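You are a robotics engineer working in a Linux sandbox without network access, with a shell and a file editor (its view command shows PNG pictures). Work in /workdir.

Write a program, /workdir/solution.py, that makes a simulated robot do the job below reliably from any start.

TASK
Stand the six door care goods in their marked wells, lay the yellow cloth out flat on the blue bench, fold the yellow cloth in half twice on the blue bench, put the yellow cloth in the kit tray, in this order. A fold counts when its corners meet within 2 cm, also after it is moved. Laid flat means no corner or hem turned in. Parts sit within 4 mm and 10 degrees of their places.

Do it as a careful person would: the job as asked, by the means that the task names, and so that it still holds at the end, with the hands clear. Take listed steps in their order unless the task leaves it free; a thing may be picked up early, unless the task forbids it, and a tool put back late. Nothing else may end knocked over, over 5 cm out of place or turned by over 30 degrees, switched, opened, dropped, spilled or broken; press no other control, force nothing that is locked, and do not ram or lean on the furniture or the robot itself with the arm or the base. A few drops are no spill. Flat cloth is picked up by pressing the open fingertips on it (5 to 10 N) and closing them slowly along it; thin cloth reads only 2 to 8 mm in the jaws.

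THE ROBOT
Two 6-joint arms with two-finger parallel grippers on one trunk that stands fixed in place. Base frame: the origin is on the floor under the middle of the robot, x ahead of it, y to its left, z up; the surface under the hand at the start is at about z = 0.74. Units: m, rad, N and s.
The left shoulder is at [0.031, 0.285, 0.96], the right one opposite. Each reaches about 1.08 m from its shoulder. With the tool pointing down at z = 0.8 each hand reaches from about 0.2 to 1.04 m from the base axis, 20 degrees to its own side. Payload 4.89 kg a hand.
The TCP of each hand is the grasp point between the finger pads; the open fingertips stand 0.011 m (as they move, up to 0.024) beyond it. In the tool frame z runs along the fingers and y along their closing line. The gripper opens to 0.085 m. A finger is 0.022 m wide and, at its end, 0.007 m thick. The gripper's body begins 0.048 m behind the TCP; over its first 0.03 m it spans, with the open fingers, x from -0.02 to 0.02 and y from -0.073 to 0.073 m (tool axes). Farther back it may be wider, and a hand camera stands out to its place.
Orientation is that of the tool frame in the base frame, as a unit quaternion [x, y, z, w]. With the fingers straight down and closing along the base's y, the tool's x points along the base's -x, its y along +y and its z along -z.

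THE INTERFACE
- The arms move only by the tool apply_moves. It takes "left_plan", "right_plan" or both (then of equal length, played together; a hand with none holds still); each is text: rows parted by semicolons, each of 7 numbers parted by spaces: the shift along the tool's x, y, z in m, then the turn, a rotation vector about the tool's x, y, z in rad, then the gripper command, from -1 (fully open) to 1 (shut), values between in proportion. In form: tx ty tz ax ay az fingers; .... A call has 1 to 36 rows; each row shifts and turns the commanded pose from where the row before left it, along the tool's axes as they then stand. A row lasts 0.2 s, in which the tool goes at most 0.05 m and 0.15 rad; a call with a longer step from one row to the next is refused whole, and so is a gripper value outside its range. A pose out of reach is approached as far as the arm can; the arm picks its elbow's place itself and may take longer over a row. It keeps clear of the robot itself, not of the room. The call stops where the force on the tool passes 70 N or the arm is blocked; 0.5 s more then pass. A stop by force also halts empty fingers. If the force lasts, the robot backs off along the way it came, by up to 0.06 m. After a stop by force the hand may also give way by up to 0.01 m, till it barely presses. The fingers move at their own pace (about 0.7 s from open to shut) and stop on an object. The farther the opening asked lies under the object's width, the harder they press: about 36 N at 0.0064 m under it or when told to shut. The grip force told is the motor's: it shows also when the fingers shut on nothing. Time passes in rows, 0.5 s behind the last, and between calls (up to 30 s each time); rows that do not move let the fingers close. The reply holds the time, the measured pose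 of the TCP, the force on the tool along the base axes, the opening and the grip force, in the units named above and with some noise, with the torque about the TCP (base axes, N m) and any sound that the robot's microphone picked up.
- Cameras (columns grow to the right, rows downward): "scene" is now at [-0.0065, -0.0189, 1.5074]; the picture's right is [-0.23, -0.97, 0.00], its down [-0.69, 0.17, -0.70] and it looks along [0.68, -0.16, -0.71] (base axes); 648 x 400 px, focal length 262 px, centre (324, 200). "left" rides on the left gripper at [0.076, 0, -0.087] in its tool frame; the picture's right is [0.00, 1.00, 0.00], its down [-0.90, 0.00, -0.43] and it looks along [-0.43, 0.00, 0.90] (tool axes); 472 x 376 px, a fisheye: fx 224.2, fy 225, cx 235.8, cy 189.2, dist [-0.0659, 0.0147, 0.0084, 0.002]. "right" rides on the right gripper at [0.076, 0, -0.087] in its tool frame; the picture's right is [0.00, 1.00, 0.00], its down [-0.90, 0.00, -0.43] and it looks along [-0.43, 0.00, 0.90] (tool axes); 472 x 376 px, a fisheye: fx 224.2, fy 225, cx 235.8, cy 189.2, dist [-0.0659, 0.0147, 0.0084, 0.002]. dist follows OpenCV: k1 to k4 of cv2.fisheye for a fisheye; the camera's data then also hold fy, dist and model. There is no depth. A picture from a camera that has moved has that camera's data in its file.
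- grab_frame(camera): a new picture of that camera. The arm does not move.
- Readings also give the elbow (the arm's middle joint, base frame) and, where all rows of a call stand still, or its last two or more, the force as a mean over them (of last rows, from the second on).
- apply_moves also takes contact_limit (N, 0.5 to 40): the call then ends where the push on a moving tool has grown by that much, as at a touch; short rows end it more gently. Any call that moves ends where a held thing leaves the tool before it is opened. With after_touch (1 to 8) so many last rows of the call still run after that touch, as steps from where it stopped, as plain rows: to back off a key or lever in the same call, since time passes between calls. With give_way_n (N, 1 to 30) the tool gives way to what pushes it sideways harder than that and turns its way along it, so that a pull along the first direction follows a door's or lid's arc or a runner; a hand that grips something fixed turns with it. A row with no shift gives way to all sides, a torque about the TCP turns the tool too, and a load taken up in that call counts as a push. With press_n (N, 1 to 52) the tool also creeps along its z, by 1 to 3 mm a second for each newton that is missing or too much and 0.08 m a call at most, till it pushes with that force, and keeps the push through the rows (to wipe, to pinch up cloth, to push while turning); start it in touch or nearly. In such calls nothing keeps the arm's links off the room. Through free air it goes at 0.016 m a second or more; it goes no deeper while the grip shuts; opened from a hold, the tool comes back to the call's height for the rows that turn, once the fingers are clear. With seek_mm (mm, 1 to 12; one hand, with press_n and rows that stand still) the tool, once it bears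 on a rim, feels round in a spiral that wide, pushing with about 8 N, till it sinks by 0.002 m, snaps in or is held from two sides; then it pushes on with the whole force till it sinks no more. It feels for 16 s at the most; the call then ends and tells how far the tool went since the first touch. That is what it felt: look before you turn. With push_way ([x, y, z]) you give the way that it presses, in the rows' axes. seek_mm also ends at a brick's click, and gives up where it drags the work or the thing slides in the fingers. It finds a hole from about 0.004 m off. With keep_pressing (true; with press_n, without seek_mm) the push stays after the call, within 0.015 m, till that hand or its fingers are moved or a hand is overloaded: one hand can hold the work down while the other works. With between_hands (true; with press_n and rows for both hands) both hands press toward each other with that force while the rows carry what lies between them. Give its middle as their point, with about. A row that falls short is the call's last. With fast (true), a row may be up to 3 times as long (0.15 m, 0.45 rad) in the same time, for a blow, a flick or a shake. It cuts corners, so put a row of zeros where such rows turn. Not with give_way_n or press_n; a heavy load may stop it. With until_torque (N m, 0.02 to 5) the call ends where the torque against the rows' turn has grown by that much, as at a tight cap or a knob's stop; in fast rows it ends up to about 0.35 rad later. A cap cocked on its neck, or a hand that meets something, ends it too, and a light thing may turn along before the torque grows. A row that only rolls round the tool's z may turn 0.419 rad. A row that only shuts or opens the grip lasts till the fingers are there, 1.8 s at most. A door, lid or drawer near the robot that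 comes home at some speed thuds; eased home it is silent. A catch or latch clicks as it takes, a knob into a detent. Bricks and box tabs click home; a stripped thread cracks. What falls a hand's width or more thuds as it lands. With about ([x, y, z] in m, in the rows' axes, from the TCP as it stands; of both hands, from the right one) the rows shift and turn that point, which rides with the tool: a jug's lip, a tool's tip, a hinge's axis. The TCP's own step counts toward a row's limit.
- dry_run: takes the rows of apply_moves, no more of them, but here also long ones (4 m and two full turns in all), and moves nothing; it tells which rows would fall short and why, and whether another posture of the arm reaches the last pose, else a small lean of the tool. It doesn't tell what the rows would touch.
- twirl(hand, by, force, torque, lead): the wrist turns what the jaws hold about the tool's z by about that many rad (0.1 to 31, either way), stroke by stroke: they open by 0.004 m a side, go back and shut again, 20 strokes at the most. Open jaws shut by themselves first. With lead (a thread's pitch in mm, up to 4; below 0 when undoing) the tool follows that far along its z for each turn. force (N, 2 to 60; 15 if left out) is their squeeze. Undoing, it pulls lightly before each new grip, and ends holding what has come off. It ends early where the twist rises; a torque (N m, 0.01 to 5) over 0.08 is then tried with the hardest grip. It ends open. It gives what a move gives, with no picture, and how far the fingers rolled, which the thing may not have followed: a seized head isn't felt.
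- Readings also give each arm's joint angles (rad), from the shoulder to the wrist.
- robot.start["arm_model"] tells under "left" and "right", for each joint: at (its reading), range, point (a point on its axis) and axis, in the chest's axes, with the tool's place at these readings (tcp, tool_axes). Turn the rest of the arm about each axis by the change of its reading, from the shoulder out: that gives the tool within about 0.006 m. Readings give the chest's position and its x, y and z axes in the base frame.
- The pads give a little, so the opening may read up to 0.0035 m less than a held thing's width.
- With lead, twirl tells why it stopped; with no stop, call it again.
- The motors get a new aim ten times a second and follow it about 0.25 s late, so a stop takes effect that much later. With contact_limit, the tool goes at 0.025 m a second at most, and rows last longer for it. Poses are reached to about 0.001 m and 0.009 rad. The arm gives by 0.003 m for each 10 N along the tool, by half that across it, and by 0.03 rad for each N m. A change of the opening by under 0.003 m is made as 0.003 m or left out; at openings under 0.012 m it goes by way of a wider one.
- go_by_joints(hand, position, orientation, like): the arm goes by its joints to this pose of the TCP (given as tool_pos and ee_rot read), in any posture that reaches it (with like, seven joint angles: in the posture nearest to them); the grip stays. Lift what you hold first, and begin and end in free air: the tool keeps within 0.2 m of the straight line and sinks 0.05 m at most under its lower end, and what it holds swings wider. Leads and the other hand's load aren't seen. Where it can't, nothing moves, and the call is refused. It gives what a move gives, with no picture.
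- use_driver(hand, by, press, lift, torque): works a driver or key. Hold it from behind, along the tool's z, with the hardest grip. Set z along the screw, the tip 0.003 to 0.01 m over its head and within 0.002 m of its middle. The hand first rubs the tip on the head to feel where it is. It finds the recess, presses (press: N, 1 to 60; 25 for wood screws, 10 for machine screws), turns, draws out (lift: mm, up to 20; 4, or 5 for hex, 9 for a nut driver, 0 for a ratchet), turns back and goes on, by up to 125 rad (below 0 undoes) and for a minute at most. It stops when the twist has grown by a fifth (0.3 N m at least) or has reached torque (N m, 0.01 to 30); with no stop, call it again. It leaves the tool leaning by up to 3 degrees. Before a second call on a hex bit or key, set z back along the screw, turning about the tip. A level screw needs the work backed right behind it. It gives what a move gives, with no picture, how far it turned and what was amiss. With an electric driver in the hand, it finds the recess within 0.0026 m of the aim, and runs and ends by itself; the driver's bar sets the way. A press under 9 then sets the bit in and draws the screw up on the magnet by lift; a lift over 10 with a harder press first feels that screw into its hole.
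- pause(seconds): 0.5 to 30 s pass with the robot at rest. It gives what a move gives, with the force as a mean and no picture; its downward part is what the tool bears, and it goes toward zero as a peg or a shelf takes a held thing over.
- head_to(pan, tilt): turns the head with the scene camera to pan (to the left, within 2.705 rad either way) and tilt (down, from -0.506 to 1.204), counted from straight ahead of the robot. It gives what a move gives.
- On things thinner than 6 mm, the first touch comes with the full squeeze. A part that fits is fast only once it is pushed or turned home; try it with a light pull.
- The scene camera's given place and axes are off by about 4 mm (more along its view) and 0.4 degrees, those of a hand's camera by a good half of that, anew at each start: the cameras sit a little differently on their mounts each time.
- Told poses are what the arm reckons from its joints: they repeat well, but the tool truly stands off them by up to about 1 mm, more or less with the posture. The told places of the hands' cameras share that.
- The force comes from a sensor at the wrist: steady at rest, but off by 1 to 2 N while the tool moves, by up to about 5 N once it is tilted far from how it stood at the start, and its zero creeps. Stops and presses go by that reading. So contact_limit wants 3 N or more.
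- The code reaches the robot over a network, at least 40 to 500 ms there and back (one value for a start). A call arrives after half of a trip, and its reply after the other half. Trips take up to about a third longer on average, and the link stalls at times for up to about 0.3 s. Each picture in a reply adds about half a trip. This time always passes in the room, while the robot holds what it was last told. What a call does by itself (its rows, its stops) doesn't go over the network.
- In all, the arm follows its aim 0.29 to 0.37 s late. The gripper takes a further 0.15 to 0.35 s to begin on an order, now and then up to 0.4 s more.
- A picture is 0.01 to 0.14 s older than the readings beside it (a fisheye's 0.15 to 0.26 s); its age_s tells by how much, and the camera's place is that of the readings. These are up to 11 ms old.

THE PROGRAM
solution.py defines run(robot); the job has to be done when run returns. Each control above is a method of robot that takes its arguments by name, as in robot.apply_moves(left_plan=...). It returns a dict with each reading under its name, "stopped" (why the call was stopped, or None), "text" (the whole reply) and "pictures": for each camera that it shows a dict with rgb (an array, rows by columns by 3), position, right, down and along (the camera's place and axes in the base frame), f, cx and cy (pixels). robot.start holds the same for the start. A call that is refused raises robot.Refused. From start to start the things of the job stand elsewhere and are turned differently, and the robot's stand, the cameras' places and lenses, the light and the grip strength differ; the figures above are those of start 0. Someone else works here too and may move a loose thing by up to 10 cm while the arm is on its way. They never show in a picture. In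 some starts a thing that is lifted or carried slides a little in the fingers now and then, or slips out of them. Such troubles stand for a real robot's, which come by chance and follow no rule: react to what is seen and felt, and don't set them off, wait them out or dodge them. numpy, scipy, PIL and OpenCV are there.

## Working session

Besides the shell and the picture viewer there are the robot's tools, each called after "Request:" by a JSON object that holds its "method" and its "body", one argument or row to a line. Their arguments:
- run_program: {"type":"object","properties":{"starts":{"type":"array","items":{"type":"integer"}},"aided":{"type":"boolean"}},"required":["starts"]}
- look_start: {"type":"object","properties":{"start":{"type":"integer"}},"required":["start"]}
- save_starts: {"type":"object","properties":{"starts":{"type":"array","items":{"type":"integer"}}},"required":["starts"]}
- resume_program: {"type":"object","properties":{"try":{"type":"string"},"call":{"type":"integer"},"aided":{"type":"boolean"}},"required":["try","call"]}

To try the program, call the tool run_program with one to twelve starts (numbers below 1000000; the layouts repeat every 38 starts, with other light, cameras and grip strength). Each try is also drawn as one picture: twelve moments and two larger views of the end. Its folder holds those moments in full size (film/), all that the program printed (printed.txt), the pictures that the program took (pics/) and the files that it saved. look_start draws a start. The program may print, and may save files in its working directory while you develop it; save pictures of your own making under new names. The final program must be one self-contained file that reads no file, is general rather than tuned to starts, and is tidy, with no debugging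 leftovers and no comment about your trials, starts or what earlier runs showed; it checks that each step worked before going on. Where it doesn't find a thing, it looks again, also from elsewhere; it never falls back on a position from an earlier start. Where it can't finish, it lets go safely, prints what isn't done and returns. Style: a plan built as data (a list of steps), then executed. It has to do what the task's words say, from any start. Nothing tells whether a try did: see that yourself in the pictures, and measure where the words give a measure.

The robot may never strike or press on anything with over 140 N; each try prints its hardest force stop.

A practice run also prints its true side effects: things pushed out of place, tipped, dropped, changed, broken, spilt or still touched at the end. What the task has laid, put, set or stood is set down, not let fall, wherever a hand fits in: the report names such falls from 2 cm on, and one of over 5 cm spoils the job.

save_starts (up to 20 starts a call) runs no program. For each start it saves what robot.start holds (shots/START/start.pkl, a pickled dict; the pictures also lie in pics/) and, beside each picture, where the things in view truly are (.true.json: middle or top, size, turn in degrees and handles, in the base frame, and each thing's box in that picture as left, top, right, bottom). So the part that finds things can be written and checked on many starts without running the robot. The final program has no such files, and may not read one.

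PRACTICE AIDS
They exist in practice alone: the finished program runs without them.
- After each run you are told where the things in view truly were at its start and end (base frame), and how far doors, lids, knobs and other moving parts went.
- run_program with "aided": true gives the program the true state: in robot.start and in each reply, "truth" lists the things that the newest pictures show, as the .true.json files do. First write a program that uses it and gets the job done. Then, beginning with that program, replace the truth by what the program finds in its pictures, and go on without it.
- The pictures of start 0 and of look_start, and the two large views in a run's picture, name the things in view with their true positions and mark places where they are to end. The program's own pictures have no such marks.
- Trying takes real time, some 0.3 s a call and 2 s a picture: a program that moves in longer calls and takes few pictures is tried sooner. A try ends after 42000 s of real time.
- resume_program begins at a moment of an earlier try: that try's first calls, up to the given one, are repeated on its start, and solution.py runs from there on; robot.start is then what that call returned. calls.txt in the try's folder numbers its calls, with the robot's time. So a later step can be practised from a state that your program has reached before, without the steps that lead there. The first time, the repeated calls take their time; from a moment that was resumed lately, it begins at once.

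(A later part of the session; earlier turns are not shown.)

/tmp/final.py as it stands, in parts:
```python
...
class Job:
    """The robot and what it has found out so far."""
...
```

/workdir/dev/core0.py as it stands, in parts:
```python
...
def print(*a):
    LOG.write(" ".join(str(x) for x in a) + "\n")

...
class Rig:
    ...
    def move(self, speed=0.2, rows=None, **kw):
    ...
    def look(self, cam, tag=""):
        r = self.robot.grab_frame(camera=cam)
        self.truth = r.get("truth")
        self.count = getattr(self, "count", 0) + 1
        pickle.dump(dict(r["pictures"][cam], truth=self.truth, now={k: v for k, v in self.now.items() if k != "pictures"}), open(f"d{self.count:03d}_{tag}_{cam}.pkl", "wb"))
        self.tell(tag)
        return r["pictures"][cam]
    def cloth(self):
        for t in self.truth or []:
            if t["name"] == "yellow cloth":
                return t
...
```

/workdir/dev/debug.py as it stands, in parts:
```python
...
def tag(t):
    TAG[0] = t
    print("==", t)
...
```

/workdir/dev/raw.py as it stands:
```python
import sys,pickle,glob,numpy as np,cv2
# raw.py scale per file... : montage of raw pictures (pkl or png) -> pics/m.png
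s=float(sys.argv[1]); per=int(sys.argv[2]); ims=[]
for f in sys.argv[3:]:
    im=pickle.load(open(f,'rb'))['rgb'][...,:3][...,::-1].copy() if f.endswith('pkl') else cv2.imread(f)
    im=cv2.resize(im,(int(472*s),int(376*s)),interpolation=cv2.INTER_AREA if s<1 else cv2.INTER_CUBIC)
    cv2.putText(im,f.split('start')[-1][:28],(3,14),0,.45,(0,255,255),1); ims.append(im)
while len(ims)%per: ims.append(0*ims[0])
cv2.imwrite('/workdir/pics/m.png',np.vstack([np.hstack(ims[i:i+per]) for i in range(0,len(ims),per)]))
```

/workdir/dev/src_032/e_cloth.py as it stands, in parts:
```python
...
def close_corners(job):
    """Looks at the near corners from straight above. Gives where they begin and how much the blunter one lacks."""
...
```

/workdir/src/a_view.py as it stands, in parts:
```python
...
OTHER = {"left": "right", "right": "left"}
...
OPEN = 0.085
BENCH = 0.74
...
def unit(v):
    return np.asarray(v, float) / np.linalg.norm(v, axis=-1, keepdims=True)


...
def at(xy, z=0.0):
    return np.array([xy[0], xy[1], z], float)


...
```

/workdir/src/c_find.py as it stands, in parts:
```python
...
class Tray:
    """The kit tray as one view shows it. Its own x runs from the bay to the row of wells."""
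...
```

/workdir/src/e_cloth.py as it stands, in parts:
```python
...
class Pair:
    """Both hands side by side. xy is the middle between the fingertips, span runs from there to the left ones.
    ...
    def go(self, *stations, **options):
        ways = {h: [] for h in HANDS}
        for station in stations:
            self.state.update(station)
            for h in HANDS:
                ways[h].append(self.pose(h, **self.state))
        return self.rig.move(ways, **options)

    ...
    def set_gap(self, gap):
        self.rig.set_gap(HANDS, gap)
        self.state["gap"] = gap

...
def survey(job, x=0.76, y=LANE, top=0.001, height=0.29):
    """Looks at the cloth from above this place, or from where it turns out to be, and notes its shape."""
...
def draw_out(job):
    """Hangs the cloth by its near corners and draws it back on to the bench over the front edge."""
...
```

```bash
cd /workdir; cat src/c_find.py src/d_goods.py
```

```text
COLOURS = {"white": (175, 175, 176), "beige": (165, 135, 92), "red": (135, 55, 50), "brown": (75, 54, 48), "black": (48, 48, 50),
           "orange": (160, 92, 38), "green": (42, 72, 64), "blue": (110, 128, 161), "yellow": (200, 175, 55)}
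WAXES = ("white", "beige", "red", "brown")


@dataclass(frozen=True)
class Good:
    name: str
    colours: tuple      # its own colour, then those that it may seem to have
    radius: float
    height: float
    body: float         # the height of its part with the full radius
    grip: float         # the height at which the fingertips take it
    cap: float = 0.0    # the radius of the cap or label on its top


STICKS = [Good(colour + " wax stick", (colour, *WAXES), 0.009, 0.055, 0.055, 0.033) for colour in WAXES]
BOTTLE = Good("door oil bottle", ("orange", "beige", "yellow"), 0.015, 0.081, 0.051, 0.038, 0.009)
TIN = Good("green wax tin", ("green",), 0.02, 0.035, 0.035, 0.02, 0.0175)
GOODS = [*STICKS, BOTTLE, TIN]


def colour_gaps(rgb):
    """How far each colour is from each of the named ones; lightness counts little."""
    logs = np.log(rgb + 8)[..., None, :] - np.log(np.float32([*COLOURS.values()]) + 8)
    return np.linalg.norm(logs - 0.88 * logs.mean(-1, keepdims=True), axis=-1)


def sticks_by_colour(colours):
    """For four colours, the stick that each belongs to: the reddest, the darkest of the rest, and white is bluer than beige."""
    r, g, b = np.transpose(colours)
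    red = np.argmin(g / r)
    brown, *light = sorted({0, 1, 2, 3} - {red}, key=lambda k: g[k])
    ranks = [*sorted(light, key=lambda k: r[k] / b[k]), red, brown]
    return [STICKS[ranks.index(k)] for k in range(4)]


def is_yellow(rgb):
    r, g, b = np.moveaxis(rgb, -1, 0)
    return (2 * g - r - b > 0.17 * g + 4) & (r > 1.25 * b) & (b < 0.72 * g)


def ring(angles):
    return np.stack([np.cos(angles), np.sin(angles), np.zeros_like(angles)], -1)


def near(xy, radius, step, z):
    return grid(xy[0] - radius, xy[0] + radius, xy[1] - radius, xy[1] + radius, z, step)


def outline(good, feet, axes, eye):
    """Points on the edges that a good shows to the eye, for each of its feet and axes, and their outward directions."""
    feet, axes = feet[:, None], np.broadcast_to(axes, feet.shape)[:, None]
    above = dot(eye - feet, axes)
    aside = eye - feet - above * axes + 1e-9
    graze = np.arccos(np.minimum(1, good.radius / np.sqrt(dot(aside, aside))))
    spread, rise = np.linspace(-1, 1, 7)[:, None], np.linspace(0.15, 0.85, 5)[:, None] * good.body
    front, back = graze * spread, np.pi + (np.pi - graze) * spread
    parts = [(np.where(above > 0, front, back), good.radius, 0.0), (graze + 0 * rise, good.radius, rise),
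             (-graze + 0 * rise, good.radius, rise), (np.where(above > good.body, back, front), good.radius, good.body)]
    if good.cap:
        parts.append((0 * graze + np.arange(12)[:, None] * np.pi / 6, good.cap, good.height))
    angles, radii, heights = np.concatenate([np.broadcast_arrays(*part) for part in parts], 2)
    radial = np.cos(angles) * unit(aside) + np.sin(angles) * np.cross(axes, unit(aside))
    points = feet + radii * radial + heights * axes
    along, out = dot(eye - points, axes), dot(eye - points, radial)
    return points, unit((abs(along) + 0.001) * radial - np.sign(along) * out * axes)


def edge_score(view, points, outward, reach=0.002):
    """From 0 to 1 for each row of outline points: how clear an edge runs there."""
    inner, outer = (np.log(view.sample(points + depth * outward) + 8) for depth in (-reach, reach))
    return np.minimum(np.linalg.norm(inner - outer, axis=-1) / 0.25, 1).mean(1) ** 2


def best_shift(view, points, outward):
    """The level shift that lays a round outline on the edges next to it."""
    depths = np.linspace(-0.0022, 0.0022, 23)
    profiles = np.sqrt(view.sample(points[:, None] + depths[:, None] * outward[:, None]))
    slopes = np.linalg.norm(np.gradient(profiles, axis=1), axis=-1) + 1e-6
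    offsets = slopes ** 4 @ depths / np.sum(slopes ** 4, 1)
    weights = strength = np.minimum(slopes.max(1) / np.median(slopes.max(1)), 1)
    for _ in range(6):
        shift = np.linalg.lstsq((outward + Z) * weights[:, None], offsets * weights, rcond=None)[0]
        weights = strength / np.hypot(1, ((outward + Z) @ shift - offsets) / 0.0003)
    return at(shift)


def colour_zone(view, good, others=0.0):
    """From 0 to 1 for each pixel: how well its colour suits the good. Colours that are not its, save blue, count as others."""
    weights = [1 if name == good.colours[0] else 0.7 if name in good.colours else others * (name != "blue") for name in COLOURS]
    return np.float32(weights)[colour_gaps(view.rgb).argmin(-1)]


def is_clear(points, others):
    return np.all([np.linalg.norm((points - other)[..., :2], axis=-1) > 0.028 for other in others] + [points[..., 0] > FRONT], 0)


def locate(views, good, feet, others):
    """The one of this grid of feet, clear of the other goods, at which two views agree best that the good stands."""
    scores, middles = np.zeros((len(views), *feet.shape[:2])), feet + good.body / 2 * Z
    for view, score in zip(views, scores):
        zone = colour_zone(view, good)
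        wider = cv2.dilate(zone, np.ones((31, 31) if good.cap else (3, 3)))
        likely = is_clear(feet, others) & view.shows(middles) & (view.sample(middles, wider) > 0)
        if likely.any():
            points, outward = outline(good, feet[likely], Z, view.origin)
            share = view.sample((points - 0.003 * outward)[:, :24], zone).mean(1) / (0.3 if good.cap else 0.8)
            on_cloth = is_yellow(view.sample((points + 0.006 * outward)[:, :24])).mean(1)
            score[likely] = edge_score(view, points, outward) * np.minimum(share, 1) * (1 - on_cloth)
    agreed = np.sort(ndimage.maximum_filter(scores, (1, 3, 3)), 0)[-2] + 0.1 * scores.mean(0)
    if DEV: locate.score = agreed.max()
    if agreed.max() < 0.45:
        raise Trouble(f"the {good.name} is not in view")
    return feet.reshape(-1, 3)[np.argmax(agreed)]


def pinpoint(view, good, guess):
    """The exact foot of the good that stands near this place, or None."""
    feet = near(guess, 0.009, 0.001, guess[2]).reshape(-1, 3)
    foot = feet[np.argmax(edge_score(view, *outline(good, feet, Z, view.origin)))]
    for _ in range(4):
        (points,), (outward,) = outline(good, foot[None], Z, view.origin)
        first = 24 * (good.cap > 0.8 * good.radius)
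        foot = foot + best_shift(view, points[first:], unit(outward[first:] * [1, 1, 0]))
    score = edge_score(view, *outline(good, foot[None], Z, view.origin))[0]
    if DEV: pinpoint.score = score
    return foot if score > 0.45 and view.shows(foot + good.body / 2 * Z) else None


def stick_colour(views, foot):
    axis = foot + np.linspace(0.005, 0.05, 9)[:, None] * Z
    return np.median(np.concatenate([view.sample(axis[None])[0][view.shows(axis)] for view in views]), 0)


class Tray:
    """The kit tray as one view shows it. Its own x runs from the bay to the row of wells."""
    HALF = np.array([0.135, 0.113])
    FLOOR, BLOCK, RIM = BENCH + 0.006, BENCH + 0.023, BENCH + 0.03
    BAY = (-0.033, 0.0)
    WELLS = [(0.105, y) for y in (0.095, 0.064, 0.033, 0.002, -0.035, -0.082)]

    def __init__(self, view):
        """Finds the place and turn at which there is most wood just inside the rim's outline and least just outside."""
        plane = grid(FRONT, 1.07, -0.70, 0.15, self.RIM, 0.002)
        rgb = view.sample(plane)
        wood, fits = np.float32((rgb[..., 0] > 1.03 * rgb[..., 2]) & ~is_yellow(rgb)), []
        for turn in np.radians(np.arange(-30, 31)):
            inset = (self.HALF - abs(near((0, 0), 0.19, 0.002, 0) @ upright(turn))[..., :2]).min(-1)
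            stencil = np.float32(inset / 0.004 * np.exp(-(inset / 0.004) ** 2))
            scores = cv2.filter2D(wood, -1, stencil / stencil[stencil > 0].sum(), borderType=cv2.BORDER_REPLICATE)
            fits.append((scores.max(), plane.reshape(-1, 3)[scores.argmax(), :2], turn))
        score, self.middle, self.turn = max(fits, key=lambda fit: fit[0])
        if DEV: self.score = score
        if score < 0.37:
            raise Trouble("the tray is not in view")

    def point(self, x, y, z=0.0):
        return at(self.middle + x * heading(self.turn) + y * across(heading(self.turn)), z)

    def ground(self, points):
        """The height of the bench or the tray under these points."""
        own = (points[..., :2] - self.middle) @ np.column_stack([heading(self.turn), across(heading(self.turn))])
        inset = (self.HALF - abs(own)).min(-1)
        in_well = np.any([np.linalg.norm(own - well, axis=-1) < good.radius for good, well in zip(GOODS, self.WELLS)], 0)
        return np.select([inset < 0, in_well, own[..., 0] > 0.064, inset < 0.0055], [BENCH, self.FLOOR, self.BLOCK, self.RIM], self.FLOOR)


def rest(good, tray, places, axes):
    """The feet of a good that rests over these places with these axes."""
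    level = unit(np.cross(Z, axes) + 1e-9 * X)
    round_it = ring(np.arange(8) * np.pi / 4) @ np.stack([level, np.cross(axes, level), axes], 1)
    length = np.linspace(0.002, good.body - 0.002, 8)[:, None, None] * axes[:, None, None]
    feet = places - good.body / 2 * axes
    skin = (feet[:, None, None] + length + (good.radius - 0.002) * round_it[:, None]).reshape(len(axes), -1, 3)
    return feet + Z * ((tray.ground(skin) - skin[..., 2]).max(1, keepdims=True) + 0.002)


def changed(before, after):
    """The part of the later picture that differs from the earlier one, taken from the same place."""
    old, new = (np.log(cv2.GaussianBlur(view.rgb, (0, 0), 0.8) + 8) for view in (before, after))
    gap = np.maximum(new - cv2.dilate(old, None), 0) + np.maximum(cv2.erode(old, None) - new, 0)
    return cv2.dilate(np.float32(np.linalg.norm(gap, axis=-1) > 0.1), np.ones((7, 7)))


def find_pose(views, masks, good, tray, places):
    """The foot and axis of a good that stands, leans or lies over one of these places, by ever narrower random draws."""
    zones, rng = [colour_zone(view, good, 0.7) * mask for view, mask in zip(views, masks)], np.random.default_rng()
    places = places[sum(view.shows(places) * view.sample(places[:, None], cv2.dilate(zone, np.ones((9, 9))))[:, 0]
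                        for view, zone in zip(views, zones)) > 1.1]
    if not len(places):
        raise Trouble(f"the {good.name} is not in view")

    def draw(count):
        tilts = rng.choice([0, 0, 35, 55, 72, 90, 90, 90, 108, 125], count)
        return np.column_stack([rng.choice(places, count)[:, :2], rng.uniform(0, 2 * np.pi, count), tilts])

    poses = draw(25000)
    for spread in (1, 0.7, 0.5, 0.35, 0.25, 0.15, 0):
        tilts = np.radians(poses[:, 3:])
        axes = ring(poses[:, 2]) * np.sin(tilts) + Z * np.cos(tilts)
        feet, scores = rest(good, tray, poses[:, :3] * [1, 1, 0], axes), []
        for view, zone in zip(views, zones):
            points, outward = outline(good, feet, axes, view.origin)
            share = view.sample(points - 0.003 * outward, zone).mean(1) * view.shows(feet + good.body / 2 * axes)
            scores.append(share * edge_score(view, points, outward, 0.0012 + 0.0013 * spread))
        scores = [0.2, 0.4, 0.4] @ np.sort(scores, 0) * np.where(poses[:, 3] % 90, 0.75, 1)
        best, poses = np.argmax(scores), np.repeat(poses[np.argsort(-scores)[:150]], 20, 0)
        varied = np.arange(len(poses)) % 20 > 0
        poses[varied] += rng.normal(size=(varied.sum(), 4)) * spread * [0.003, 0.003, 0.2, 0]
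        poses[:, 2:] = np.where(varied[:, None] & (rng.random((len(poses), 2)) < 0.15), draw(len(poses))[:, 2:], poses[:, 2:])
    if DEV: find_pose.score = scores[best]
    if scores[best] < 0.38:
        raise Trouble(f"the {good.name} is not in view")
    return feet[best], axes[best]


def find_well(view, good, guess):
    """The exact middle of the good's empty well near this place, or None."""
    outward, radius = ring(np.arange(32) * np.pi / 16), good.radius + 0.0006
    middles = near(guess, 0.012, 0.001, Tray.BLOCK).reshape(-1, 1, 3)
    inner, outer = (np.log(view.sample(middles + (radius + depth) * outward).sum(-1) + 24) for depth in (-0.0012, 0.0012))
    scores = np.clip((outer - inner) / 0.2, -1, 1).mean(1)
    middle = middles[np.argmax(scores), 0]
    for _ in range(3):
        middle = middle + best_shift(view, middle + radius * outward, outward)
    if DEV: find_well.score = scores.max()
    return middle if scores.max() > 0.5 and view.shows(middle) else None


def fit_mount(sightings):
    """The shift and turn of a hand's camera with which its views agree best. A sighting is (view, name, point)."""
    def misses(mount):
        places = {}
        for view, name, point in sightings:
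            origin, axes = view.mounted(mount)
            ray = view.axes @ (point - view.origin) @ axes
            places.setdefault(name, []).append(origin + ray * (point[2] - origin[2]) / ray[2])
        gaps = [(np.array(seen) - np.mean(seen, 0))[:, :2].ravel() / 0.0005 for seen in places.values()]
        return np.concatenate([*gaps, mount / np.repeat([0.003, 0.006], 3)])

    return optimize.least_squares(misses, np.zeros(6), loss="soft_l1", x_scale=0.001).x


CARRY = BENCH + 0.048   # the height of a carried good's foot
TRAVEL = 0.93           # the height at which an empty hand clears the goods
AISLE = FRONT + 0.04    # goods go along the bench's front at this x
LEAFLET = 0.9           # the leaflet leans behind this x
LANE = -0.09            # both hands reach the whole cloth where its middle is at this y


class Job:
    """The robot and what it has found out so far."""

    def __init__(self, robot):
        self.rig = Rig(robot)
        self.attempt = 0
        self.tray = None
        self.home = None        # the tray's y before it was slid
        self.wells = {}         # each good's well, in the tray's axes
        self.feet = {}          # where each good stands
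        self.waiting = []       # the goods that are not yet in their wells
        self.good, self.hand, self.held = None, "right", None   # the good in work, its hand, its foot in that tool's frame
        self.before = []        # views of the tray without the good in work
        self.cloth, self.shape = None, "loose"
        self.pleated = False    # whether the heap has been drawn out once
        self.redraws = 0        # how often the cloth lay flat but for a corner

    def elsewhere(self):
        """A shift of the places to look from, another one for each try of a step."""
        return self.attempt % 4 * np.array([-0.02, 0.015, 0.02])

    def gate(self):
        """Where the left hand, which cannot reach the wells, leaves goods for the right one."""
        return np.array([AISLE + 0.01, self.tray.middle[1] + 0.43])

    def hand_for(self, p):
        left, right = (posture(hand, at(p, TRAVEL), upright())[1] for hand in HANDS)
        return "left" if p[1] > self.gate()[1] + 0.06 or right < min(0.02, left) else "right"

    def way_from(self, p):
< truncated lines 284-318 >
...([0.80, y, 0.98]), upright(), OPEN)]})
        view = job.rig.look("right")
        with suppress(Trouble):
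            job.tray = Tray(view)
            if DEV: print("TRAY", job.tray.middle, np.degrees(job.tray.turn))
            return view
    raise Trouble("the tray is not in view")


def find_wells(job):
    """Finds the wells, reads their marks and lets them tell how the right camera sits."""
    views = [find_tray(job)]
    views += look_round(job.rig, "right", job.tray.point(0.085, 0, 0.86) + job.elsewhere())
    sightings = [(view, k, find_well(view, good, job.tray.point(*well)))
                 for k, (good, well) in enumerate(zip(GOODS, Tray.WELLS)) for view in views]
    sightings = [sighting for sighting in sightings if sighting[2] is not None]
    wells = [middle for view, k, middle in sightings if view is views[2]]
    if len(wells) < 6 or len(sightings) < 15:
        raise Trouble("the wells are not in view")
    job.rig.mount["right"] = fit_mount(sightings)
    marks = [near(well - 0.0275 * at(heading(job.tray.turn)), 0.002, 0.0005, Tray.BLOCK) for well in wells[:4]]
    sticks = sticks_by_colour([np.median(views[2].sample(mark), (0, 1)) for mark in marks])
    job.wells = dict(zip([*sticks, BOTTLE, TIN], Tray.WELLS))
    if DEV: print("WELLS", len(sightings), job.rig.mount["right"] * 1000, [g.name for g in sticks])
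    find_tray(job)
    park(job, "right")


def find_goods(job):
    """Finds the six goods and lets them tell how the left camera sits."""
    rig, y = job.rig, job.tray.middle[1] + 0.59
    rig.rise("left", 0.98)
    views = [view for side in (-0.11, 0.11) for view in look_round(rig, "left", [0.78, y + side, 0.98] + job.elsewhere())]
    feet = []
    for good in (TIN, BOTTLE, *STICKS):
        feet.append(locate(views, good, grid(FRONT, LEAFLET, y - 0.32, y + 0.3, BENCH, 0.0025), feet))
        if DEV: print("FOUND", feet[-1], locate.score)
    job.waiting = [TIN, BOTTLE, *sticks_by_colour([stick_colour(views, foot) for foot in feet[2:]])]
    job.feet = dict(zip(job.waiting, feet))
    sightings = [(view, good, pinpoint(view, good, foot)) for good, foot in job.feet.items() for view in views]
    rig.mount["left"] = fit_mount([(view, good, foot + good.body / 2 * Z) for view, good, foot in sightings if foot is not None])
    if DEV: print("GOODS", rig.mount["left"] * 1000, {g.name[:5]: (f[:2] - KNOWN[g.name]["centre"][:2]).round(3) for g, f in job.feet.items() if g.name in KNOWN})


def free_turn(job, foot, liked):
    """The hand's orientation that leaves its fingers most room round the good at this place."""
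    def room(yaw):
        least = min(0.02, LEAFLET - foot[0] - 0.07 * abs(np.sin(yaw)) - 0.02 * abs(np.cos(yaw)))
        for other, there in job.others().items():
            over = there[2] + other.height - foot[2] - job.good.grip
            extent = 0.011 if over < 0.031 else 0.02, job.good.radius + 0.016 + max(0, over - 0.012) / 2
            beyond = np.maximum(abs((there - foot) @ upright(yaw))[:2] - extent, 0)
            least = min(least, np.linalg.norm(beyond) - other.radius)
        return least - 0.002 * abs(yaw - liked)

    return upright(max(np.linspace(-np.pi / 2, np.pi / 2, 25), key=room))


def holds_good(job):
    return job.rig.gap[job.hand] < 2 * job.good.radius and abs(job.rig.width(job.hand) - 2 * job.good.radius) < 0.0022


def held_foot(job):
    p, R = job.rig.pose(job.hand)
    return p + R @ job.held


def reach_over(job, hand, p, R):
    park(job, OTHER[hand])
    job.hand = hand
    job.rig.rise(hand, TRAVEL)
    job.rig.move({hand: [(at(p, TRAVEL), R, OPEN), (p + 0.11 * Z,)]})


def grip(job, foot, tips, depth):
    """Feels down the last depth to this point with the open fingertips and shuts them on the good."""
    rig, hand, width = job.rig, job.hand, 2 * job.good.radius
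    goal = tips - tip_reach(width) * rig.aim[hand][1][:, 2]
    rig.move({hand: [(None, None, width + 0.016), (goal + (depth + 0.005) * Z,)]}, speed=0.1)
    if not rig.move({hand: [(goal,)]}, speed=0.025, contact_limit=6):
        if rig.aim[hand][0][2] > goal[2] + 0.006:
            raise Trouble("a finger has met something")
        rig.move({hand: [(rig.aim[hand][0] + 0.004 * Z,)]})
    rig.set_gap([hand], width - 0.004)
    if not holds_good(job):
        raise Trouble(f"the {job.good.name} is not in the jaws")
    p, R = rig.pose(hand)
    job.held = R.T @ (foot - p) * [1, 0, 1]


def take(job, hand):
    """Looks at the standing good from close by and grips it."""
    good, foot = job.good, job.feet[job.good]
    reach_over(job, hand, foot, free_turn(job, foot, np.pi / 2 * (hand == "right")))
    foot = pinpoint(job.rig.look(hand), good, foot)
    if DEV: print("HOVER", good.name, foot, pinpoint.score, KNOWN.get(good.name, {}).get("centre"))
    if foot is None:
        raise Trouble(f"the {good.name} is no longer where it was")
    job.feet[good] = foot
    grip(job, foot, foot + good.grip * Z, min(good.height, 0.06) - good.grip)


def carry(job, feet, R=None, speed=0.12, **options):
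    """Takes the held good's foot through these points. False where it ended at a touch."""
    if DEV: print("  carry", np.round(feet[-1], 4))
    now = job.rig.pose(job.hand)[1]
    reached = job.rig.move({job.hand: [(foot - (now if R is None else R) @ job.held, R) for foot in feet]}, speed, **options)
    if not holds_good(job):
        raise Trouble(f"the {job.good.name} has left the jaws")
    return reached


def bring(job, way, R, bulk=0.0):
    """Lifts the good just clear of the tray and of the goods by this way and carries it along. One that lies has more bulk."""
    foot = held_foot(job)
    path = np.concatenate([np.linspace(a, b, 50) for a, b in zip([foot[:2], *way], way)])
    tops = [there[2] + other.height + 0.008 for other, there in job.others().items()
            if np.linalg.norm(path - there[:2], axis=1).min() < other.radius + job.good.radius + 0.014 + 4 * bulk]
    height = max(CARRY, foot[2], *tops) + bulk
    carry(job, [at(foot, height)])
    carry(job, [at(xy, height) for xy in way], R)


def lower(job, foot):
    return carry(job, [foot], speed=0.025, contact_limit=4)


def release(job):
    rig, hand, foot = job.rig, job.hand, held_foot(job)
    job.feet[job.good], job.held = at(foot, job.tray.ground(foot)), None
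    rig.set_gap([hand], 2 * job.good.radius + 0.01)
    p, R = rig.aim[hand]
    rig.move({hand: [(p - 0.04 * R[:, 2],), (at(p - 0.04 * R[:, 2], TRAVEL),)]})


def set_down(job):
    if lower(job, at(held_foot(job), BENCH - 0.012)):
        raise Trouble(f"the {job.good.name} has not met the bench")
    release(job)


def leave_at_gate(job, *way):
    bring(job, [*way, job.gate()], free_turn(job, at(job.gate(), BENCH), attitude(job.rig.aim[job.hand][1])[2]))
    set_down(job)


def seat(job):
    """Carries the good to its well, looks at the well once more and feels the good in."""
    tray, good = job.tray, job.good
    x, y = job.wells[good]
    bring(job, [*job.way_from(job.feet[good]), tray.point(x - 0.065, y)[:2]], upright(np.pi / 2 + tray.turn))
    well = find_well(job.rig.look("right"), good, tray.point(x, y))
    if DEV: print("WELL", well, find_well.score, "foot", held_foot(job), "true", KNOWN.get(good.name, {}).get("centre"), KNOWN.get(good.name, {}).get("tilt"))
    if well is None:
        raise Trouble(f"the well of the {good.name} is not in view")
    well = well + [-0.0005, 0.0003, 0]
    carry(job, [at(well, CARRY)])
    lower(job, well + 0.002 * Z)
    for miss in (0 * X, -X, X, Y, -Y, X + Y, -X - Y, Y - X, X - Y):
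        foot = held_foot(job)
        carry(job, [foot + 0.003 * Z, at(well + 0.0016 * miss, foot[2] + 0.003)], speed=0.03)
        lower(job, at(well + 0.0016 * miss, Tray.FLOOR - 0.008))
        if DEV: print("INSERT", miss, held_foot(job) - at(well, Tray.FLOOR), job.rig.now["right_wrist_torque"])
        if held_foot(job)[2] < Tray.FLOOR + 0.007:
            return release(job)
    raise Trouble(f"the {good.name} does not go into its well")


def stand_next_good(job):
    """Stands the good that is foremost on the way in its well, so that none is carried over another."""
    def distance(good):
        return np.linalg.norm(np.diff([job.feet[good][:2], *job.way_from(job.feet[good])], axis=0), axis=1).sum()

    if not job.attempt or not job.before:
        job.good, job.before = min(job.waiting, key=distance), []
        if DEV: tag("ref")
        job.before = look_into_tray(job)
    if DEV: tag(job.good.name.split()[0])
    if job.hand_for(job.feet[job.good]) == "left":
        take(job, "left")
        leave_at_gate(job)
    take(job, "right")
    seat(job)
    job.waiting.remove(job.good)


def search_tray(job):
    views, y = look_into_tray(job), job.tray.middle[1]
    places = grid(FRONT, 1.0, y - 0.17, y + 0.24, Tray.RIM, 0.003).reshape(-1, 3)
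    return find_pose(views, [*map(changed, job.before, views)], job.good, job.tray, places)


def search_bench(job, xy):
    hand = job.hand_for(xy)
    park(job, OTHER[hand])
    views = look_round(job.rig, hand, at(xy, 0.95) + job.elsewhere())
    places = near(xy, 0.18, 0.003, BENCH + 0.025).reshape(-1, 3)
    places = places[is_clear(places, job.others().values()) & (job.tray.ground(places) == BENCH) & (places[:, 0] < LEAFLET + 0.02)]
    return find_pose(views, [~is_yellow(view.rgb) for view in views], job.good, job.tray, places)


def search(job, lost):
    """The foot and axis of the good in work, looked for where it was lost and then all along the bench."""
    y = job.tray.middle[1]
    spots = sorted(((0.74, y + offset) for offset in (-0.22, 0, 0.24, 0.46, 0.68)), key=lambda xy: abs(xy[1] - lost[1]))
    for xy in [(min(lost[0], 0.8), lost[1])] * int(lost[1] > y + 0.15) + spots:
        with suppress(Trouble):
            return search_tray(job) if xy[1] == y else search_bench(job, xy)
    raise Trouble(f"the {job.good.name} is not found")


def stance_over(job, foot, axis):
    """Where the fingertips take a fallen good, the hand for it and that hand's yaw."""
    tips = foot + job.good.grip * axis - min(0.008, job.good.radius - 0.004) * Z
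    hand = job.hand_for(tips + 0.045 * axis)
    yaws = np.clip(posture(hand, tips, upright())[0] + np.linspace(-2.85, 2.85, 200), -3.1, 3.1)
    return tips, hand, max(yaws, key=lambda angle: heading(angle) @ axis[:2])


def roll_clear(job, foot, axis):
    """Where a wall or another good leaves a finger no room beside a lying good, rolls it away under the shut fingertips."""
    rig, radius, (tips, hand, yaw) = job.rig, job.good.radius, stance_over(job, foot, axis)

    def blocked(side):
        beside = tips + (radius + np.linspace(0.003, 0.017, 8))[:, None, None] * side + np.linspace(-0.012, 0.012, 5)[:, None] * axis
        return np.any([job.tray.ground(beside) > tips[2]] + [np.linalg.norm((beside - there)[..., :2], axis=-1) < other.radius
                                                             for other, there in job.others().items()], 0).sum()

    way = min((s * at(across(heading(yaw))) for s in (1, -1)), key=blocked)
    if not blocked(-way):
        return False
    top = foot + job.good.body / 2 * axis + (radius + tip_reach(0)) * Z
    reach_over(job, hand, top - 0.04 * Z, upright(yaw))
    rig.set_gap([hand], 0.0)
    for start in (top + 0.002 * way, top + 0.009 * way):
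        rig.move({hand: [(start + 0.012 * Z,)]}, speed=0.06)
        touched = not rig.move({hand: [(start - 0.012 * Z,)]}, speed=0.015, contact_limit=3)
        if touched and rig.aim[hand][0][2] < top[2] + 0.003:
            rig.move({hand: [(rig.aim[hand][0] + 0.016 * way,), ()]}, speed=0.02, press_n=4)
        rig.rise(hand, top[2] + 0.012)
    return True


def stand_up(job, foot, axis):
    """Takes a fallen good across its axis and tips it upright at the bench's front, where the hand may lie level."""
    (tips, hand, yaw), tilt, lean = stance_over(job, foot, axis), min(np.arccos(axis[2]), np.pi / 2), 0.2
    reach_over(job, hand, tips, orientation(*lean * across(heading(yaw)), yaw))
    grip(job, foot, tips, 0.03)
    place = np.array([AISLE, np.clip(foot[1], job.tray.middle[1] + 0.17, job.gate()[1])])
    bring(job, [(AISLE, min(foot[1], place[1])), place], orientation(0, lean, 0), bulk=job.good.radius)
    carry(job, [held_foot(job)], orientation(0, lean - tilt, 0))
    set_down(job)
    job.rig.move({hand: [(at(place, TRAVEL), upright())]})


def find_again(job):
    """The foot and axis of the good in work. Where its ends look alike, the foot is the one nearer to where it was."""
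    good = job.good
    for hand in HANDS:
        park(job, hand)
    foot, axis = search(job, job.feet[good])
    if DEV: print("REFOUND", foot + axis * good.height / 2, axis, find_pose.score, KNOWN.get(good.name))
    top = foot + good.height * axis
    fell_back = abs(axis[2]) < 0.2 and (top - foot)[:2] @ (job.feet[good] - (foot + top) / 2)[:2] > 0
    if good is not BOTTLE and (axis[2] < -0.2 or fell_back):
        foot, axis = top, -axis
    job.feet[good] = foot
    return foot, axis


def regain_good(job):
    """After a mishap: a good that is still held is put back on the bench. Then it is looked for, and stood up if need be."""
    good = job.good
    if job.held is not None and holds_good(job):
        leave_at_gate(job, (AISLE, min(held_foot(job)[1], job.gate()[1])))
        find_tray(job)
    elif job.held is not None:
        stop = held_foot(job)
        job.feet[good], job.held = stop + np.clip(job.feet[good] - stop, -0.03, 0.03), None
    job.rig.set_gap([job.hand], 2 * good.radius + 0.016)
    foot, axis = find_again(job)
    for _ in range(3):
        if abs(axis[2]) < 0.2 and roll_clear(job, foot, axis):
            foot, axis = find_again(job)
    if axis[2] < 0.95:
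        if DEV: tag("standup")
        stand_up(job, foot, axis)


def slide_tray(job, limit):
    """Slides the tray by its right wall to its own place, or to this y where that lies farther right."""
    rig = job.rig
    find_tray(job)
    home = job.tray.middle[1] if job.home is None else job.home
    goal = min(home, limit)
    shift = goal - job.tray.middle[1]
    if abs(shift) < 0.012:
        return
    wall = job.tray.point(0.005, 0.0035 - Tray.HALF[1], Tray.RIM + 0.007)
    rig.move({"right": [(at(wall, TRAVEL), upright(), 0.035), (wall + 0.025 * Z,)]})
    if not rig.move({"right": [(wall,)]}, speed=0.025, contact_limit=6):
        raise Trouble("a finger has met the tray")
    rig.set_gap(["right"], 0.003)
    if not 0.004 < rig.width("right") < 0.012:
        raise Trouble("the tray's wall is not in the jaws")
    job.home = home
    rig.move({"right": [(wall + shift * Y,)]}, speed=0.05)
    rig.set_gap(["right"], 0.03)
    job.tray.middle[1] = goal
    find_tray(job)
    if abs(goal - job.tray.middle[1]) > 0.012:
        raise Trouble("the tray has not followed")


def make_room(job):
    slide_tray(job, LANE - 0.34)


def put_tray_back(job):
    slide_tray(job, np.inf)


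def let_go_of_tray(job):
    job.rig.set_gap(["right"], 0.035)
```

```bash
cd /workdir; cp src/e_cloth.py dev/e_cloth_heldstroke.py; cp dev/src_035/e_cloth.py src/e_cloth.py; cat dev/exp25.py; cat build.sh final.sh; sed -n 28,68p src/d_goods.py; ls -d runs/036*
```

```text
def flap_look(robot):
    job = Job(robot); rig = job.rig
    job.tray = Tray.__new__(Tray); job.tray.middle, job.tray.turn = np.array([0.795, -0.43]), 0.0
    tag("flap"); survey(job); ends, lack = close_corners(job)
    c = [t for t in TRUTH[0] if t["name"] == "yellow cloth"][0]; print(c)
    for hand, k in (("right", 3), ("right", 2), ("left", 0), ("left", 1)):
        other = "left" if hand == "right" else "right"
        rig.move({other: [(np.array([0.6, LANE + SIDE[other] * 0.36, 0.98]),)]})
        p = at(job.cloth.corners[k], BENCH + 0.06)
        rig.rise(hand, 0.9)
        tag(f"c{k}")
        for yaw in (-np.pi / 2 * SIDE[hand], 0):
            rig.move({hand: [(p + 0.03 * Z, upright(yaw), OPEN), (p,)]}); rig.look(hand)
        rig.rise(hand, 0.95)


def wall_test(robot):
    job = Job(robot); rig = job.rig
    tag("wells"); find_wells(job); tag("goods"); find_goods(job)
    rnd = np.random.default_rng(int(abs(job.feet[TIN]).sum() * 1e6))
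    walls = [((-0.03, -0.106), Y), ((-0.03, 0.106), -Y), ((-0.128, 0.0), X), ((0.062, 0.0), -X)]
    done = 0
    while job.waiting and done < 3:
        job.attempt = 0
        job.good = good = min(job.waiting, key=lambda g: np.linalg.norm(np.diff([job.feet[g][:2], *job.way_from(job.feet[g])], axis=0), axis=1).sum())
        step = Step("good", stand_next_good, regain_good, 8)
        if good is TIN or (done == 2 and good is not BOTTLE and BOTTLE in job.waiting):
            perform(job, step); continue
        done += 1
        (x, y), inward = walls[rnd.integers(4)]; along = at(across(inward)) * rnd.choice([-1, 1])
        wall = job.tray.point(x, y, Tray.FLOOR); spot = wall + (good.radius + 0.022) * inward - 0.035 * along
        yaw = 0.0 if abs(inward[1]) else np.pi / 2
        print("WALLTEST", good.name, wall, inward, along)
        try:
            tag("ref"); job.before = look_into_tray(job); tag("setup")
            if job.hand_for(job.feet[good]) == "left":
                take(job, "left"); leave_at_gate(job)
            take(job, "right")
            bring(job, [*job.way_from(job.feet[good]), spot[:2]], upright(np.pi / 2 - yaw))
            lower(job, spot - 0.008 * Z); release(job)
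            push = spot + (good.height - 0.01 + tip_reach(0)) * Z
            rig.move({"right": [(at(push - 0.032 * along, TRAVEL), upright(yaw), 0.0), (push - 0.032 * along,)]})
            rig.move({"right": [(push + 0.006 * along,)]}, speed=0.03)
            rig.rise("right", 0.9); rig.robot.pause(seconds=2); rig.look("right")
            c = np.array(KNOWN[good.name]["centre"]); off = (c - wall) @ inward
            print("TOPPLED", KNOWN[good.name])
            if off < 0.1:
                p = at(c + (good.radius + 0.022) * inward, Tray.FLOOR + good.radius - 0.003 + tip_reach(0))
                rig.move({"right": [(at(p, 0.9),), (p + 0.03 * Z,)]})
                if rig.move({"right": [(p,)]}, speed=0.025, contact_limit=5):
                    rig.move({"right": [(p - (off + 0.022 - good.radius - 0.0078) * inward,)]}, speed=0.02)
                    rig.robot.pause(seconds=1)
                    rig.move({"right": [(rig.aim["right"][0] + 0.003 * inward,)]}, speed=0.02)
                rig.rise("right", 0.9); rig.look("right")
            print("BYWALL", (np.array(KNOWN[good.name]["centre"]) - wall) @ inward - good.radius, KNOWN[good.name])
        except Trouble as e:
            print("SETUP TROUBLE", e)
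        for job.attempt in range(1, 6):
            try:
                tag("rescue"); regain_good(job); stand_next_good(job); print("RESCUED after", job.attempt); break
            except Trouble as e:
                print("TROUBLE", e)
        else:
            print("GIVEUP"); job.waiting.remove(good); break


def run(robot):
    try:
        (flap_look if robot.start["t"] > 100 else wall_test)(robot)
        tag("final"); RIG[0].look("right")
    except Exception:
        print(traceback.format_exc())
#!/bin/sh
# dev build: ./build.sh [extra files]
cat src/a_view.py src/b_rig.py src/c_find.py src/d_goods.py src/e_cloth.py src/f_plan.py dev/debug.py "$@" > solution.py
python -m py_compile solution.py
#!/bin/sh
# final build: the sources without their DEV lines
cat src/a_view.py src/b_rig.py src/c_find.py src/d_goods.py src/e_cloth.py src/f_plan.py | grep -v "^ *if DEV:" > "${1:-solution.py}"
python -m py_compile "${1:-solution.py}"
        """A shift of the places to look from, another one for each try of a step."""
        return self.attempt % 4 * np.array([-0.02, 0.015, 0.02])

    def gate(self):
        """Where the left hand, which cannot reach the wells, leaves goods for the right one."""
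        return np.array([AISLE + 0.01, self.tray.middle[1] + 0.43])

    def hand_for(self, p):
        left, right = (posture(hand, at(p, TRAVEL), upright())[1] for hand in HANDS)
        return "left" if p[1] > self.gate()[1] + 0.06 or right < min(0.02, left) else "right"

    def way_from(self, p):
        """The way to the tray's bay: along the bench's front, round the cloth, and squarely over the near wall."""
        (x, y), gate = self.tray.middle, self.gate()
        entry = np.clip(p[1], y - 0.06, y + 0.06)
        way = [gate if p[1] > gate[1] else (AISLE, p[1]), (AISLE, entry), (x - 0.06, entry)]
        return way[2:] if p[0] > x - 0.14 and p[1] < y + 0.135 else way

    def others(self):
        return {good: foot for good, foot in self.feet.items() if good is not self.good}


def park(job, hand):
    job.rig.rise(hand, TRAVEL)
    place, (p, R) = (0.60, job.tray.middle[1] + 0.75) if hand == "left" else (0.75, job.tray.middle[1]), job.rig.aim[hand]
    if np.linalg.norm(p[:2] - place) > 0.01:
        job.rig.move({hand: [(at(place, 0.98), upright(attitude(R)[2]))]})


def look_round(rig, hand, p):
    """Three views from one place, with the hand turned a quarter further for each."""
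    views, order = [], 1 if attitude(rig.aim[hand][1])[2] < 0 else -1
    for yaw in (-np.pi / 2, 0, np.pi / 2)[::order]:
        rig.move({hand: [(p, upright(yaw), OPEN)]})
        views.append(rig.look(hand))
    return views[::order]


def look_into_tray(job):
    job.rig.rise("right", TRAVEL)
    return look_round(job.rig, "right", job.tray.point(0.02, 0, 0.96))
runs/036_start40
runs/036_start42
runs/036_start44
runs/036_start46
runs/036_start47
runs/036_start49
runs/036_start50
runs/036_start51
```

```bash
cd /workdir; cat > dev/exp29.py <<'EOF'


def wedge_corner(job, hand, lack, extra):
    rig, other, corner = job.rig, OTHER[hand], job.cloth.corners[0 if hand == "left" else 3]
    inward, start = unit(job.cloth.middle - corner), 0.025 + 1.8 * lack
    spots = {hand: corner + start * inward, other: corner + 0.2 * inward}
    pair = Pair(rig, spots["left"], spots["right"], splay=(0.1, 0.1))
    pair.go({}, dict(height=0.03))
    pair.go(dict(height=0.005), speed=0.05)
    rig.move({other: [(rig.aim[other][0] - 0.004 * Z,), ()]}, rows=2, press_n=10, keep_pressing=True)
    p = rig.aim[hand][0]
    rig.move({hand: [(p + at((distance - start) * inward, rise),)
                     for distance, rise in ((start - 0.015, 0), (lack + 0.01, 0.001), (extra, 0))]}, speed=0.02)
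    tag("hooked"); rig.look(hand)
    rig.move({hand: [(None, None, 0.03), ()]}, rows=5)
    rig.look(hand)
    rig.move({hand: [(None, None, 0.055), ()]}, rows=5)
    rig.look(hand)
    rig.move({hand: [(rig.aim[hand][0] + at(0.035 * inward), None, 0.055)]}, speed=0.04)
    rig.set_gap([hand], OPEN)
    for h in (hand, other):
        rig.rise(h, BENCH + 0.12)


def run(robot):
    job = Job(robot); rig = job.rig
    job.tray = Tray.__new__(Tray); job.tray.middle, job.tray.turn = np.array([0.795, -0.43]), 0.0
    try:
        survey(job); draw_out(job)
        for extra in (0.008, -0.004):
            survey(job); tag("close"); close_corners(job)
            if job.cloth.blunt[0] < 0.008 or job.cloth.area < 0.9: break
            wedge_corner(job, "left", job.cloth.blunt[0] - 0.003, extra); tag("wedged")
        survey(job); close_corners(job)
    except Exception:
        print(traceback.format_exc())
EOF
./build.sh dev/exp29.py
```

```text
(no output)
```

Request:
{"method": "resume_program", "body": {
  "try": "035_start108",
  "call": 658,
  "aided": true
}}

```text
start 108: the program ran to its end; ended at 1314 s after 64 calls; force stops 0; side effects: none; picture: runs/041_start108/film.png
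truly, at the start (base frame, m): white wax stick middle [0.787, 0.106, 0.767], turned 51.0 degrees; beige wax stick middle [0.714, 0.165, 0.767], turned 109.0 degrees; red wax stick middle [0.808, 0.214, 0.767], turned 30.0 degrees; brown wax stick middle [0.767, 0.375, 0.767], turned -141.0 degrees; door oil bottle middle [0.706, 0.374, 0.78], turned 59.0 degrees; green wax tin middle [0.691, 0.311, 0.757], turned 65.0 degrees; yellow cloth middle [0.828, -0.05, 0.757], its own corners [[0.759, -0.002, 0.741], [0.727, -0.063, 0.75], [0.914, -0.089, 0.741], [0.836, 0.017, 0.752]], 30% lying open; blue bench top [0.84, -0.08, 0.74], turned -90.0 degrees; kit tray top [0.762, -0.33, 0.746], turned -90.0 degrees; kit tray middle [0.795, -0.33, 0.755], turned -90.0 degrees; care kit leaflet middle [0.966, 0.294, 0.873], turned -85.0 degrees
truly, at the end (base frame, m): white wax stick middle [0.9, -0.333, 0.773], turned 52.0 degrees; yellow cloth middle [0.744, -0.076, 0.742], its own corners [[0.879, 0.068, 0.741], [0.638, 0.065, 0.762], [0.589, -0.2, 0.741], [0.883, -0.23, 0.745]], 89% lying open; blue bench top [0.84, -0.08, 0.74], turned -90.0 degrees; kit tray top [0.762, -0.428, 0.746], turned -90.0 degrees; kit tray middle [0.795, -0.428, 0.755], turned -90.0 degrees; care kit leaflet middle [0.966, 0.294, 0.873], turned -85.0 degrees
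```

```bash
cd /workdir; export OMP_NUM_THREADS=1; sed -n '/== close/,$p' runs/041_start108/log.txt | cut -c1-210; ls runs/041_start108/*.pkl | sed 's/.*\///' | tr '\n' ' '; python dev/raw.py 1.0 4 $(ls runs/041_start108/*hooked*.pkl) $(ls runs/041_start108/*.pkl | tail -3 | head -2)
```

```text
== close
  t=1267.5 l [0.6239 0.0118 0.8703] e1.0 w=0.0484 g=0.0 F=[-0.6, 0.6, -0.8] r [ 0.5989 -0.1966  0.8701] e0.7 w=0.0500 g=0.0 F=[-0.4, -0.4, 0.0]   (2s)
CLOTH close [[0.9, 0.057, 0.741], [0.633, 0.033, 0.762], [0.598, -0.23, 0.741], [0.893, -0.239, 0.746]] 0.762 0.98
CLOTH close [[0.9, 0.057, 0.741], [0.633, 0.033, 0.762], [0.598, -0.23, 0.741], [0.893, -0.239, 0.746]] 0.762 0.98
CLOSE [[0.6234, 0.0412], [0.6006, -0.2309]] [0.0011 0.0022]
  t=1272.6 l [0.6453 0.0214 0.7931] e0.8 w=0.0000 g=23.6 F=[-0.2, 0.4, 0.1] r [ 0.7471 -0.0859  0.793 ] e1.1 w=0.0000 g=21.4 F=[-1.2, -0.5, 0.3]   (2s)
  t=1274.1 l [0.6456 0.0216 0.7691] e0.3 w=0.0000 g=23.8 F=[-0.4, 0.5, 0.5] r [ 0.7467 -0.0855  0.7686] e0.5 w=0.0000 g=21.6 F=[-0.8, 0.2, 0.1]   (2s)
  t=1275.6 r [ 0.7471 -0.0853  0.7664] e1.9 w=0.0000 g=20.8 F=[-2.2, -1.4, 11.5] {'press_n': 10, 'keep_pressing': True}  (4s)
  t=1279.1 l [0.6117 0.0566 0.7702] e1.3 w=0.0000 g=23.3 F=[1.0, -1.0, -0.1]   (12s)
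== hooked
CLOTH hooked [[0.877, 0.068, 0.741], [0.594, 0.069, 0.76], [0.591, -0.215, 0.741], [0.887, -0.229, 0.745]] 0.76 0.94
  t=1284.1 l [0.6113 0.0566 0.7695] e0.8 w=0.0300 g=0.2 F=[0.3, -0.3, 0.2]   (12s)
CLOTH hooked [[0.879, 0.068, 0.741], [0.609, 0.078, 0.758], [0.589, -0.201, 0.741], [0.883, -0.23, 0.745]] 0.758 0.92
  t=1289.4 l [0.6115 0.057  0.7704] e1.0 w=0.0552 g=0.0 F=[0.2, -0.3, 0.1]   (12s)
CLOTH hooked [[0.879, 0.068, 0.741], [0.621, 0.083, 0.763], [0.589, -0.2, 0.741], [0.883, -0.23, 0.745]] 0.763 0.91
  t=1292.6 l [0.6351 0.0315 0.7694] e1.2 w=0.0552 g=0.0 F=[-0.7, 0.9, -0.2]   (6s)
  t=1294.5 l [0.635  0.0316 0.7696] e0.2 w=0.0853 g=0.1 F=[-0.4, 0.9, 0.0]   (5s)
  t=1296.0 l [0.6354 0.0328 0.8604] e1.3 w=0.0853 g=0.1 F=[-0.1, 0.8, -0.5]   (4s)
  t=1297.5 r [ 0.7466 -0.0865  0.8558] e4.4 w=0.0000 g=21.8 F=[-0.7, 0.1, -0.4]   (3s)
== wedged
  t=1299.4 l [0.5995 0.1802 0.9592] e1.0 w=0.0508 g=0.0 F=[-0.2, 0.5, -0.7] r [ 0.7596 -0.0904  1.0298] e0.6 w=0.0848 g=0.1 F=[-0.1, -0.8, -0.2]   (1s)
CLOTH wedged [[0.879, 0.068, 0.741], [0.638, 0.065, 0.762], [0.589, -0.2, 0.741], [0.883, -0.23, 0.745]] 0.762 0.89
OUTLINE area 0.926 len [0.253  0.2987 0.2956 0.274 ] blunt [0.0029 0.0016 0.0055 0.0076] waves [0.0094 0.0009 0.0039 0.0022] corners [[0.631, 0.063], [0.884, 0.062], [0.886, -0.237], [0.591, -0.208]]
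== close
  t=1303.0 l [0.6331 0.0377 0.8695] e0.6 w=0.0508 g=0.0 F=[-0.5, 1.0, -0.3] r [ 0.591 -0.163  0.869] e1.4 w=0.0500 g=0.1 F=[-0.4, -0.7, 0.4]   (2s)
CLOTH close [[0.879, 0.068, 0.741], [0.638, 0.065, 0.762], [0.589, -0.2, 0.741], [0.883, -0.23, 0.745]] 0.762 0.89
CLOTH close [[0.879, 0.068, 0.741], [0.638, 0.065, 0.762], [0.589, -0.2, 0.741], [0.883, -0.23, 0.745]] 0.762 0.89
CLOSE [[0.6364, 0.0642], [0.5919, -0.2017]] [0.0027 0.0021]
  t=1307.8 l [0.6006 0.1802 0.96  ] e0.6 w=0.0508 g=0.0 F=[-0.1, 0.4, -0.4] r [ 0.7595 -0.0896  1.0302] e0.7 w=0.0853 g=0.1 F=[-0.3, -1.2, -0.8]   (2s)
CLOTH close [[0.879, 0.068, 0.741], [0.638, 0.065, 0.762], [0.589, -0.2, 0.741], [0.883, -0.23, 0.745]] 0.762 0.89
OUTLINE area 0.925 len [0.2532 0.2995 0.2954 0.2721] blunt [0.003  0.002  0.0055 0.0076] waves [0.011  0.0008 0.0038 0.0019] corners [[0.63, 0.061], [0.883, 0.062], [0.886, -0.237], [0.592, -0.208]]
  t=1311.5 l [0.6355 0.0376 0.8702] e0.7 w=0.0508 g=0.0 F=[-0.3, 0.6, -0.4] r [ 0.5919 -0.1651  0.8699] e1.4 w=0.0500 g=0.1 F=[-0.2, -0.6, -0.3]   (2s)
CLOTH close [[0.879, 0.068, 0.741], [0.638, 0.065, 0.762], [0.589, -0.2, 0.741], [0.883, -0.23, 0.745]] 0.762 0.89
CLOTH close [[0.879, 0.068, 0.741], [0.638, 0.065, 0.762], [0.589, -0.2, 0.741], [0.883, -0.23, 0.745]] 0.762 0.89
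CLOSE [[0.6361, 0.0641], [0.5917, -0.2016]] [0.0027 0.0024]
d001_look_right.pkl d002_gdrag_right.pkl d003_gbit_right.pkl d004_look_right.pkl d005_close_left.pkl d006_close_right.pkl d007_hooked_left.pkl d008_hooked_left.pkl d009_hooked_left.pkl d010_wedged_right.pkl d011_close_left.pkl d012_close_right.pkl d013_close_right.pkl d014_close_left.pkl d015_close_right.pkl 
```

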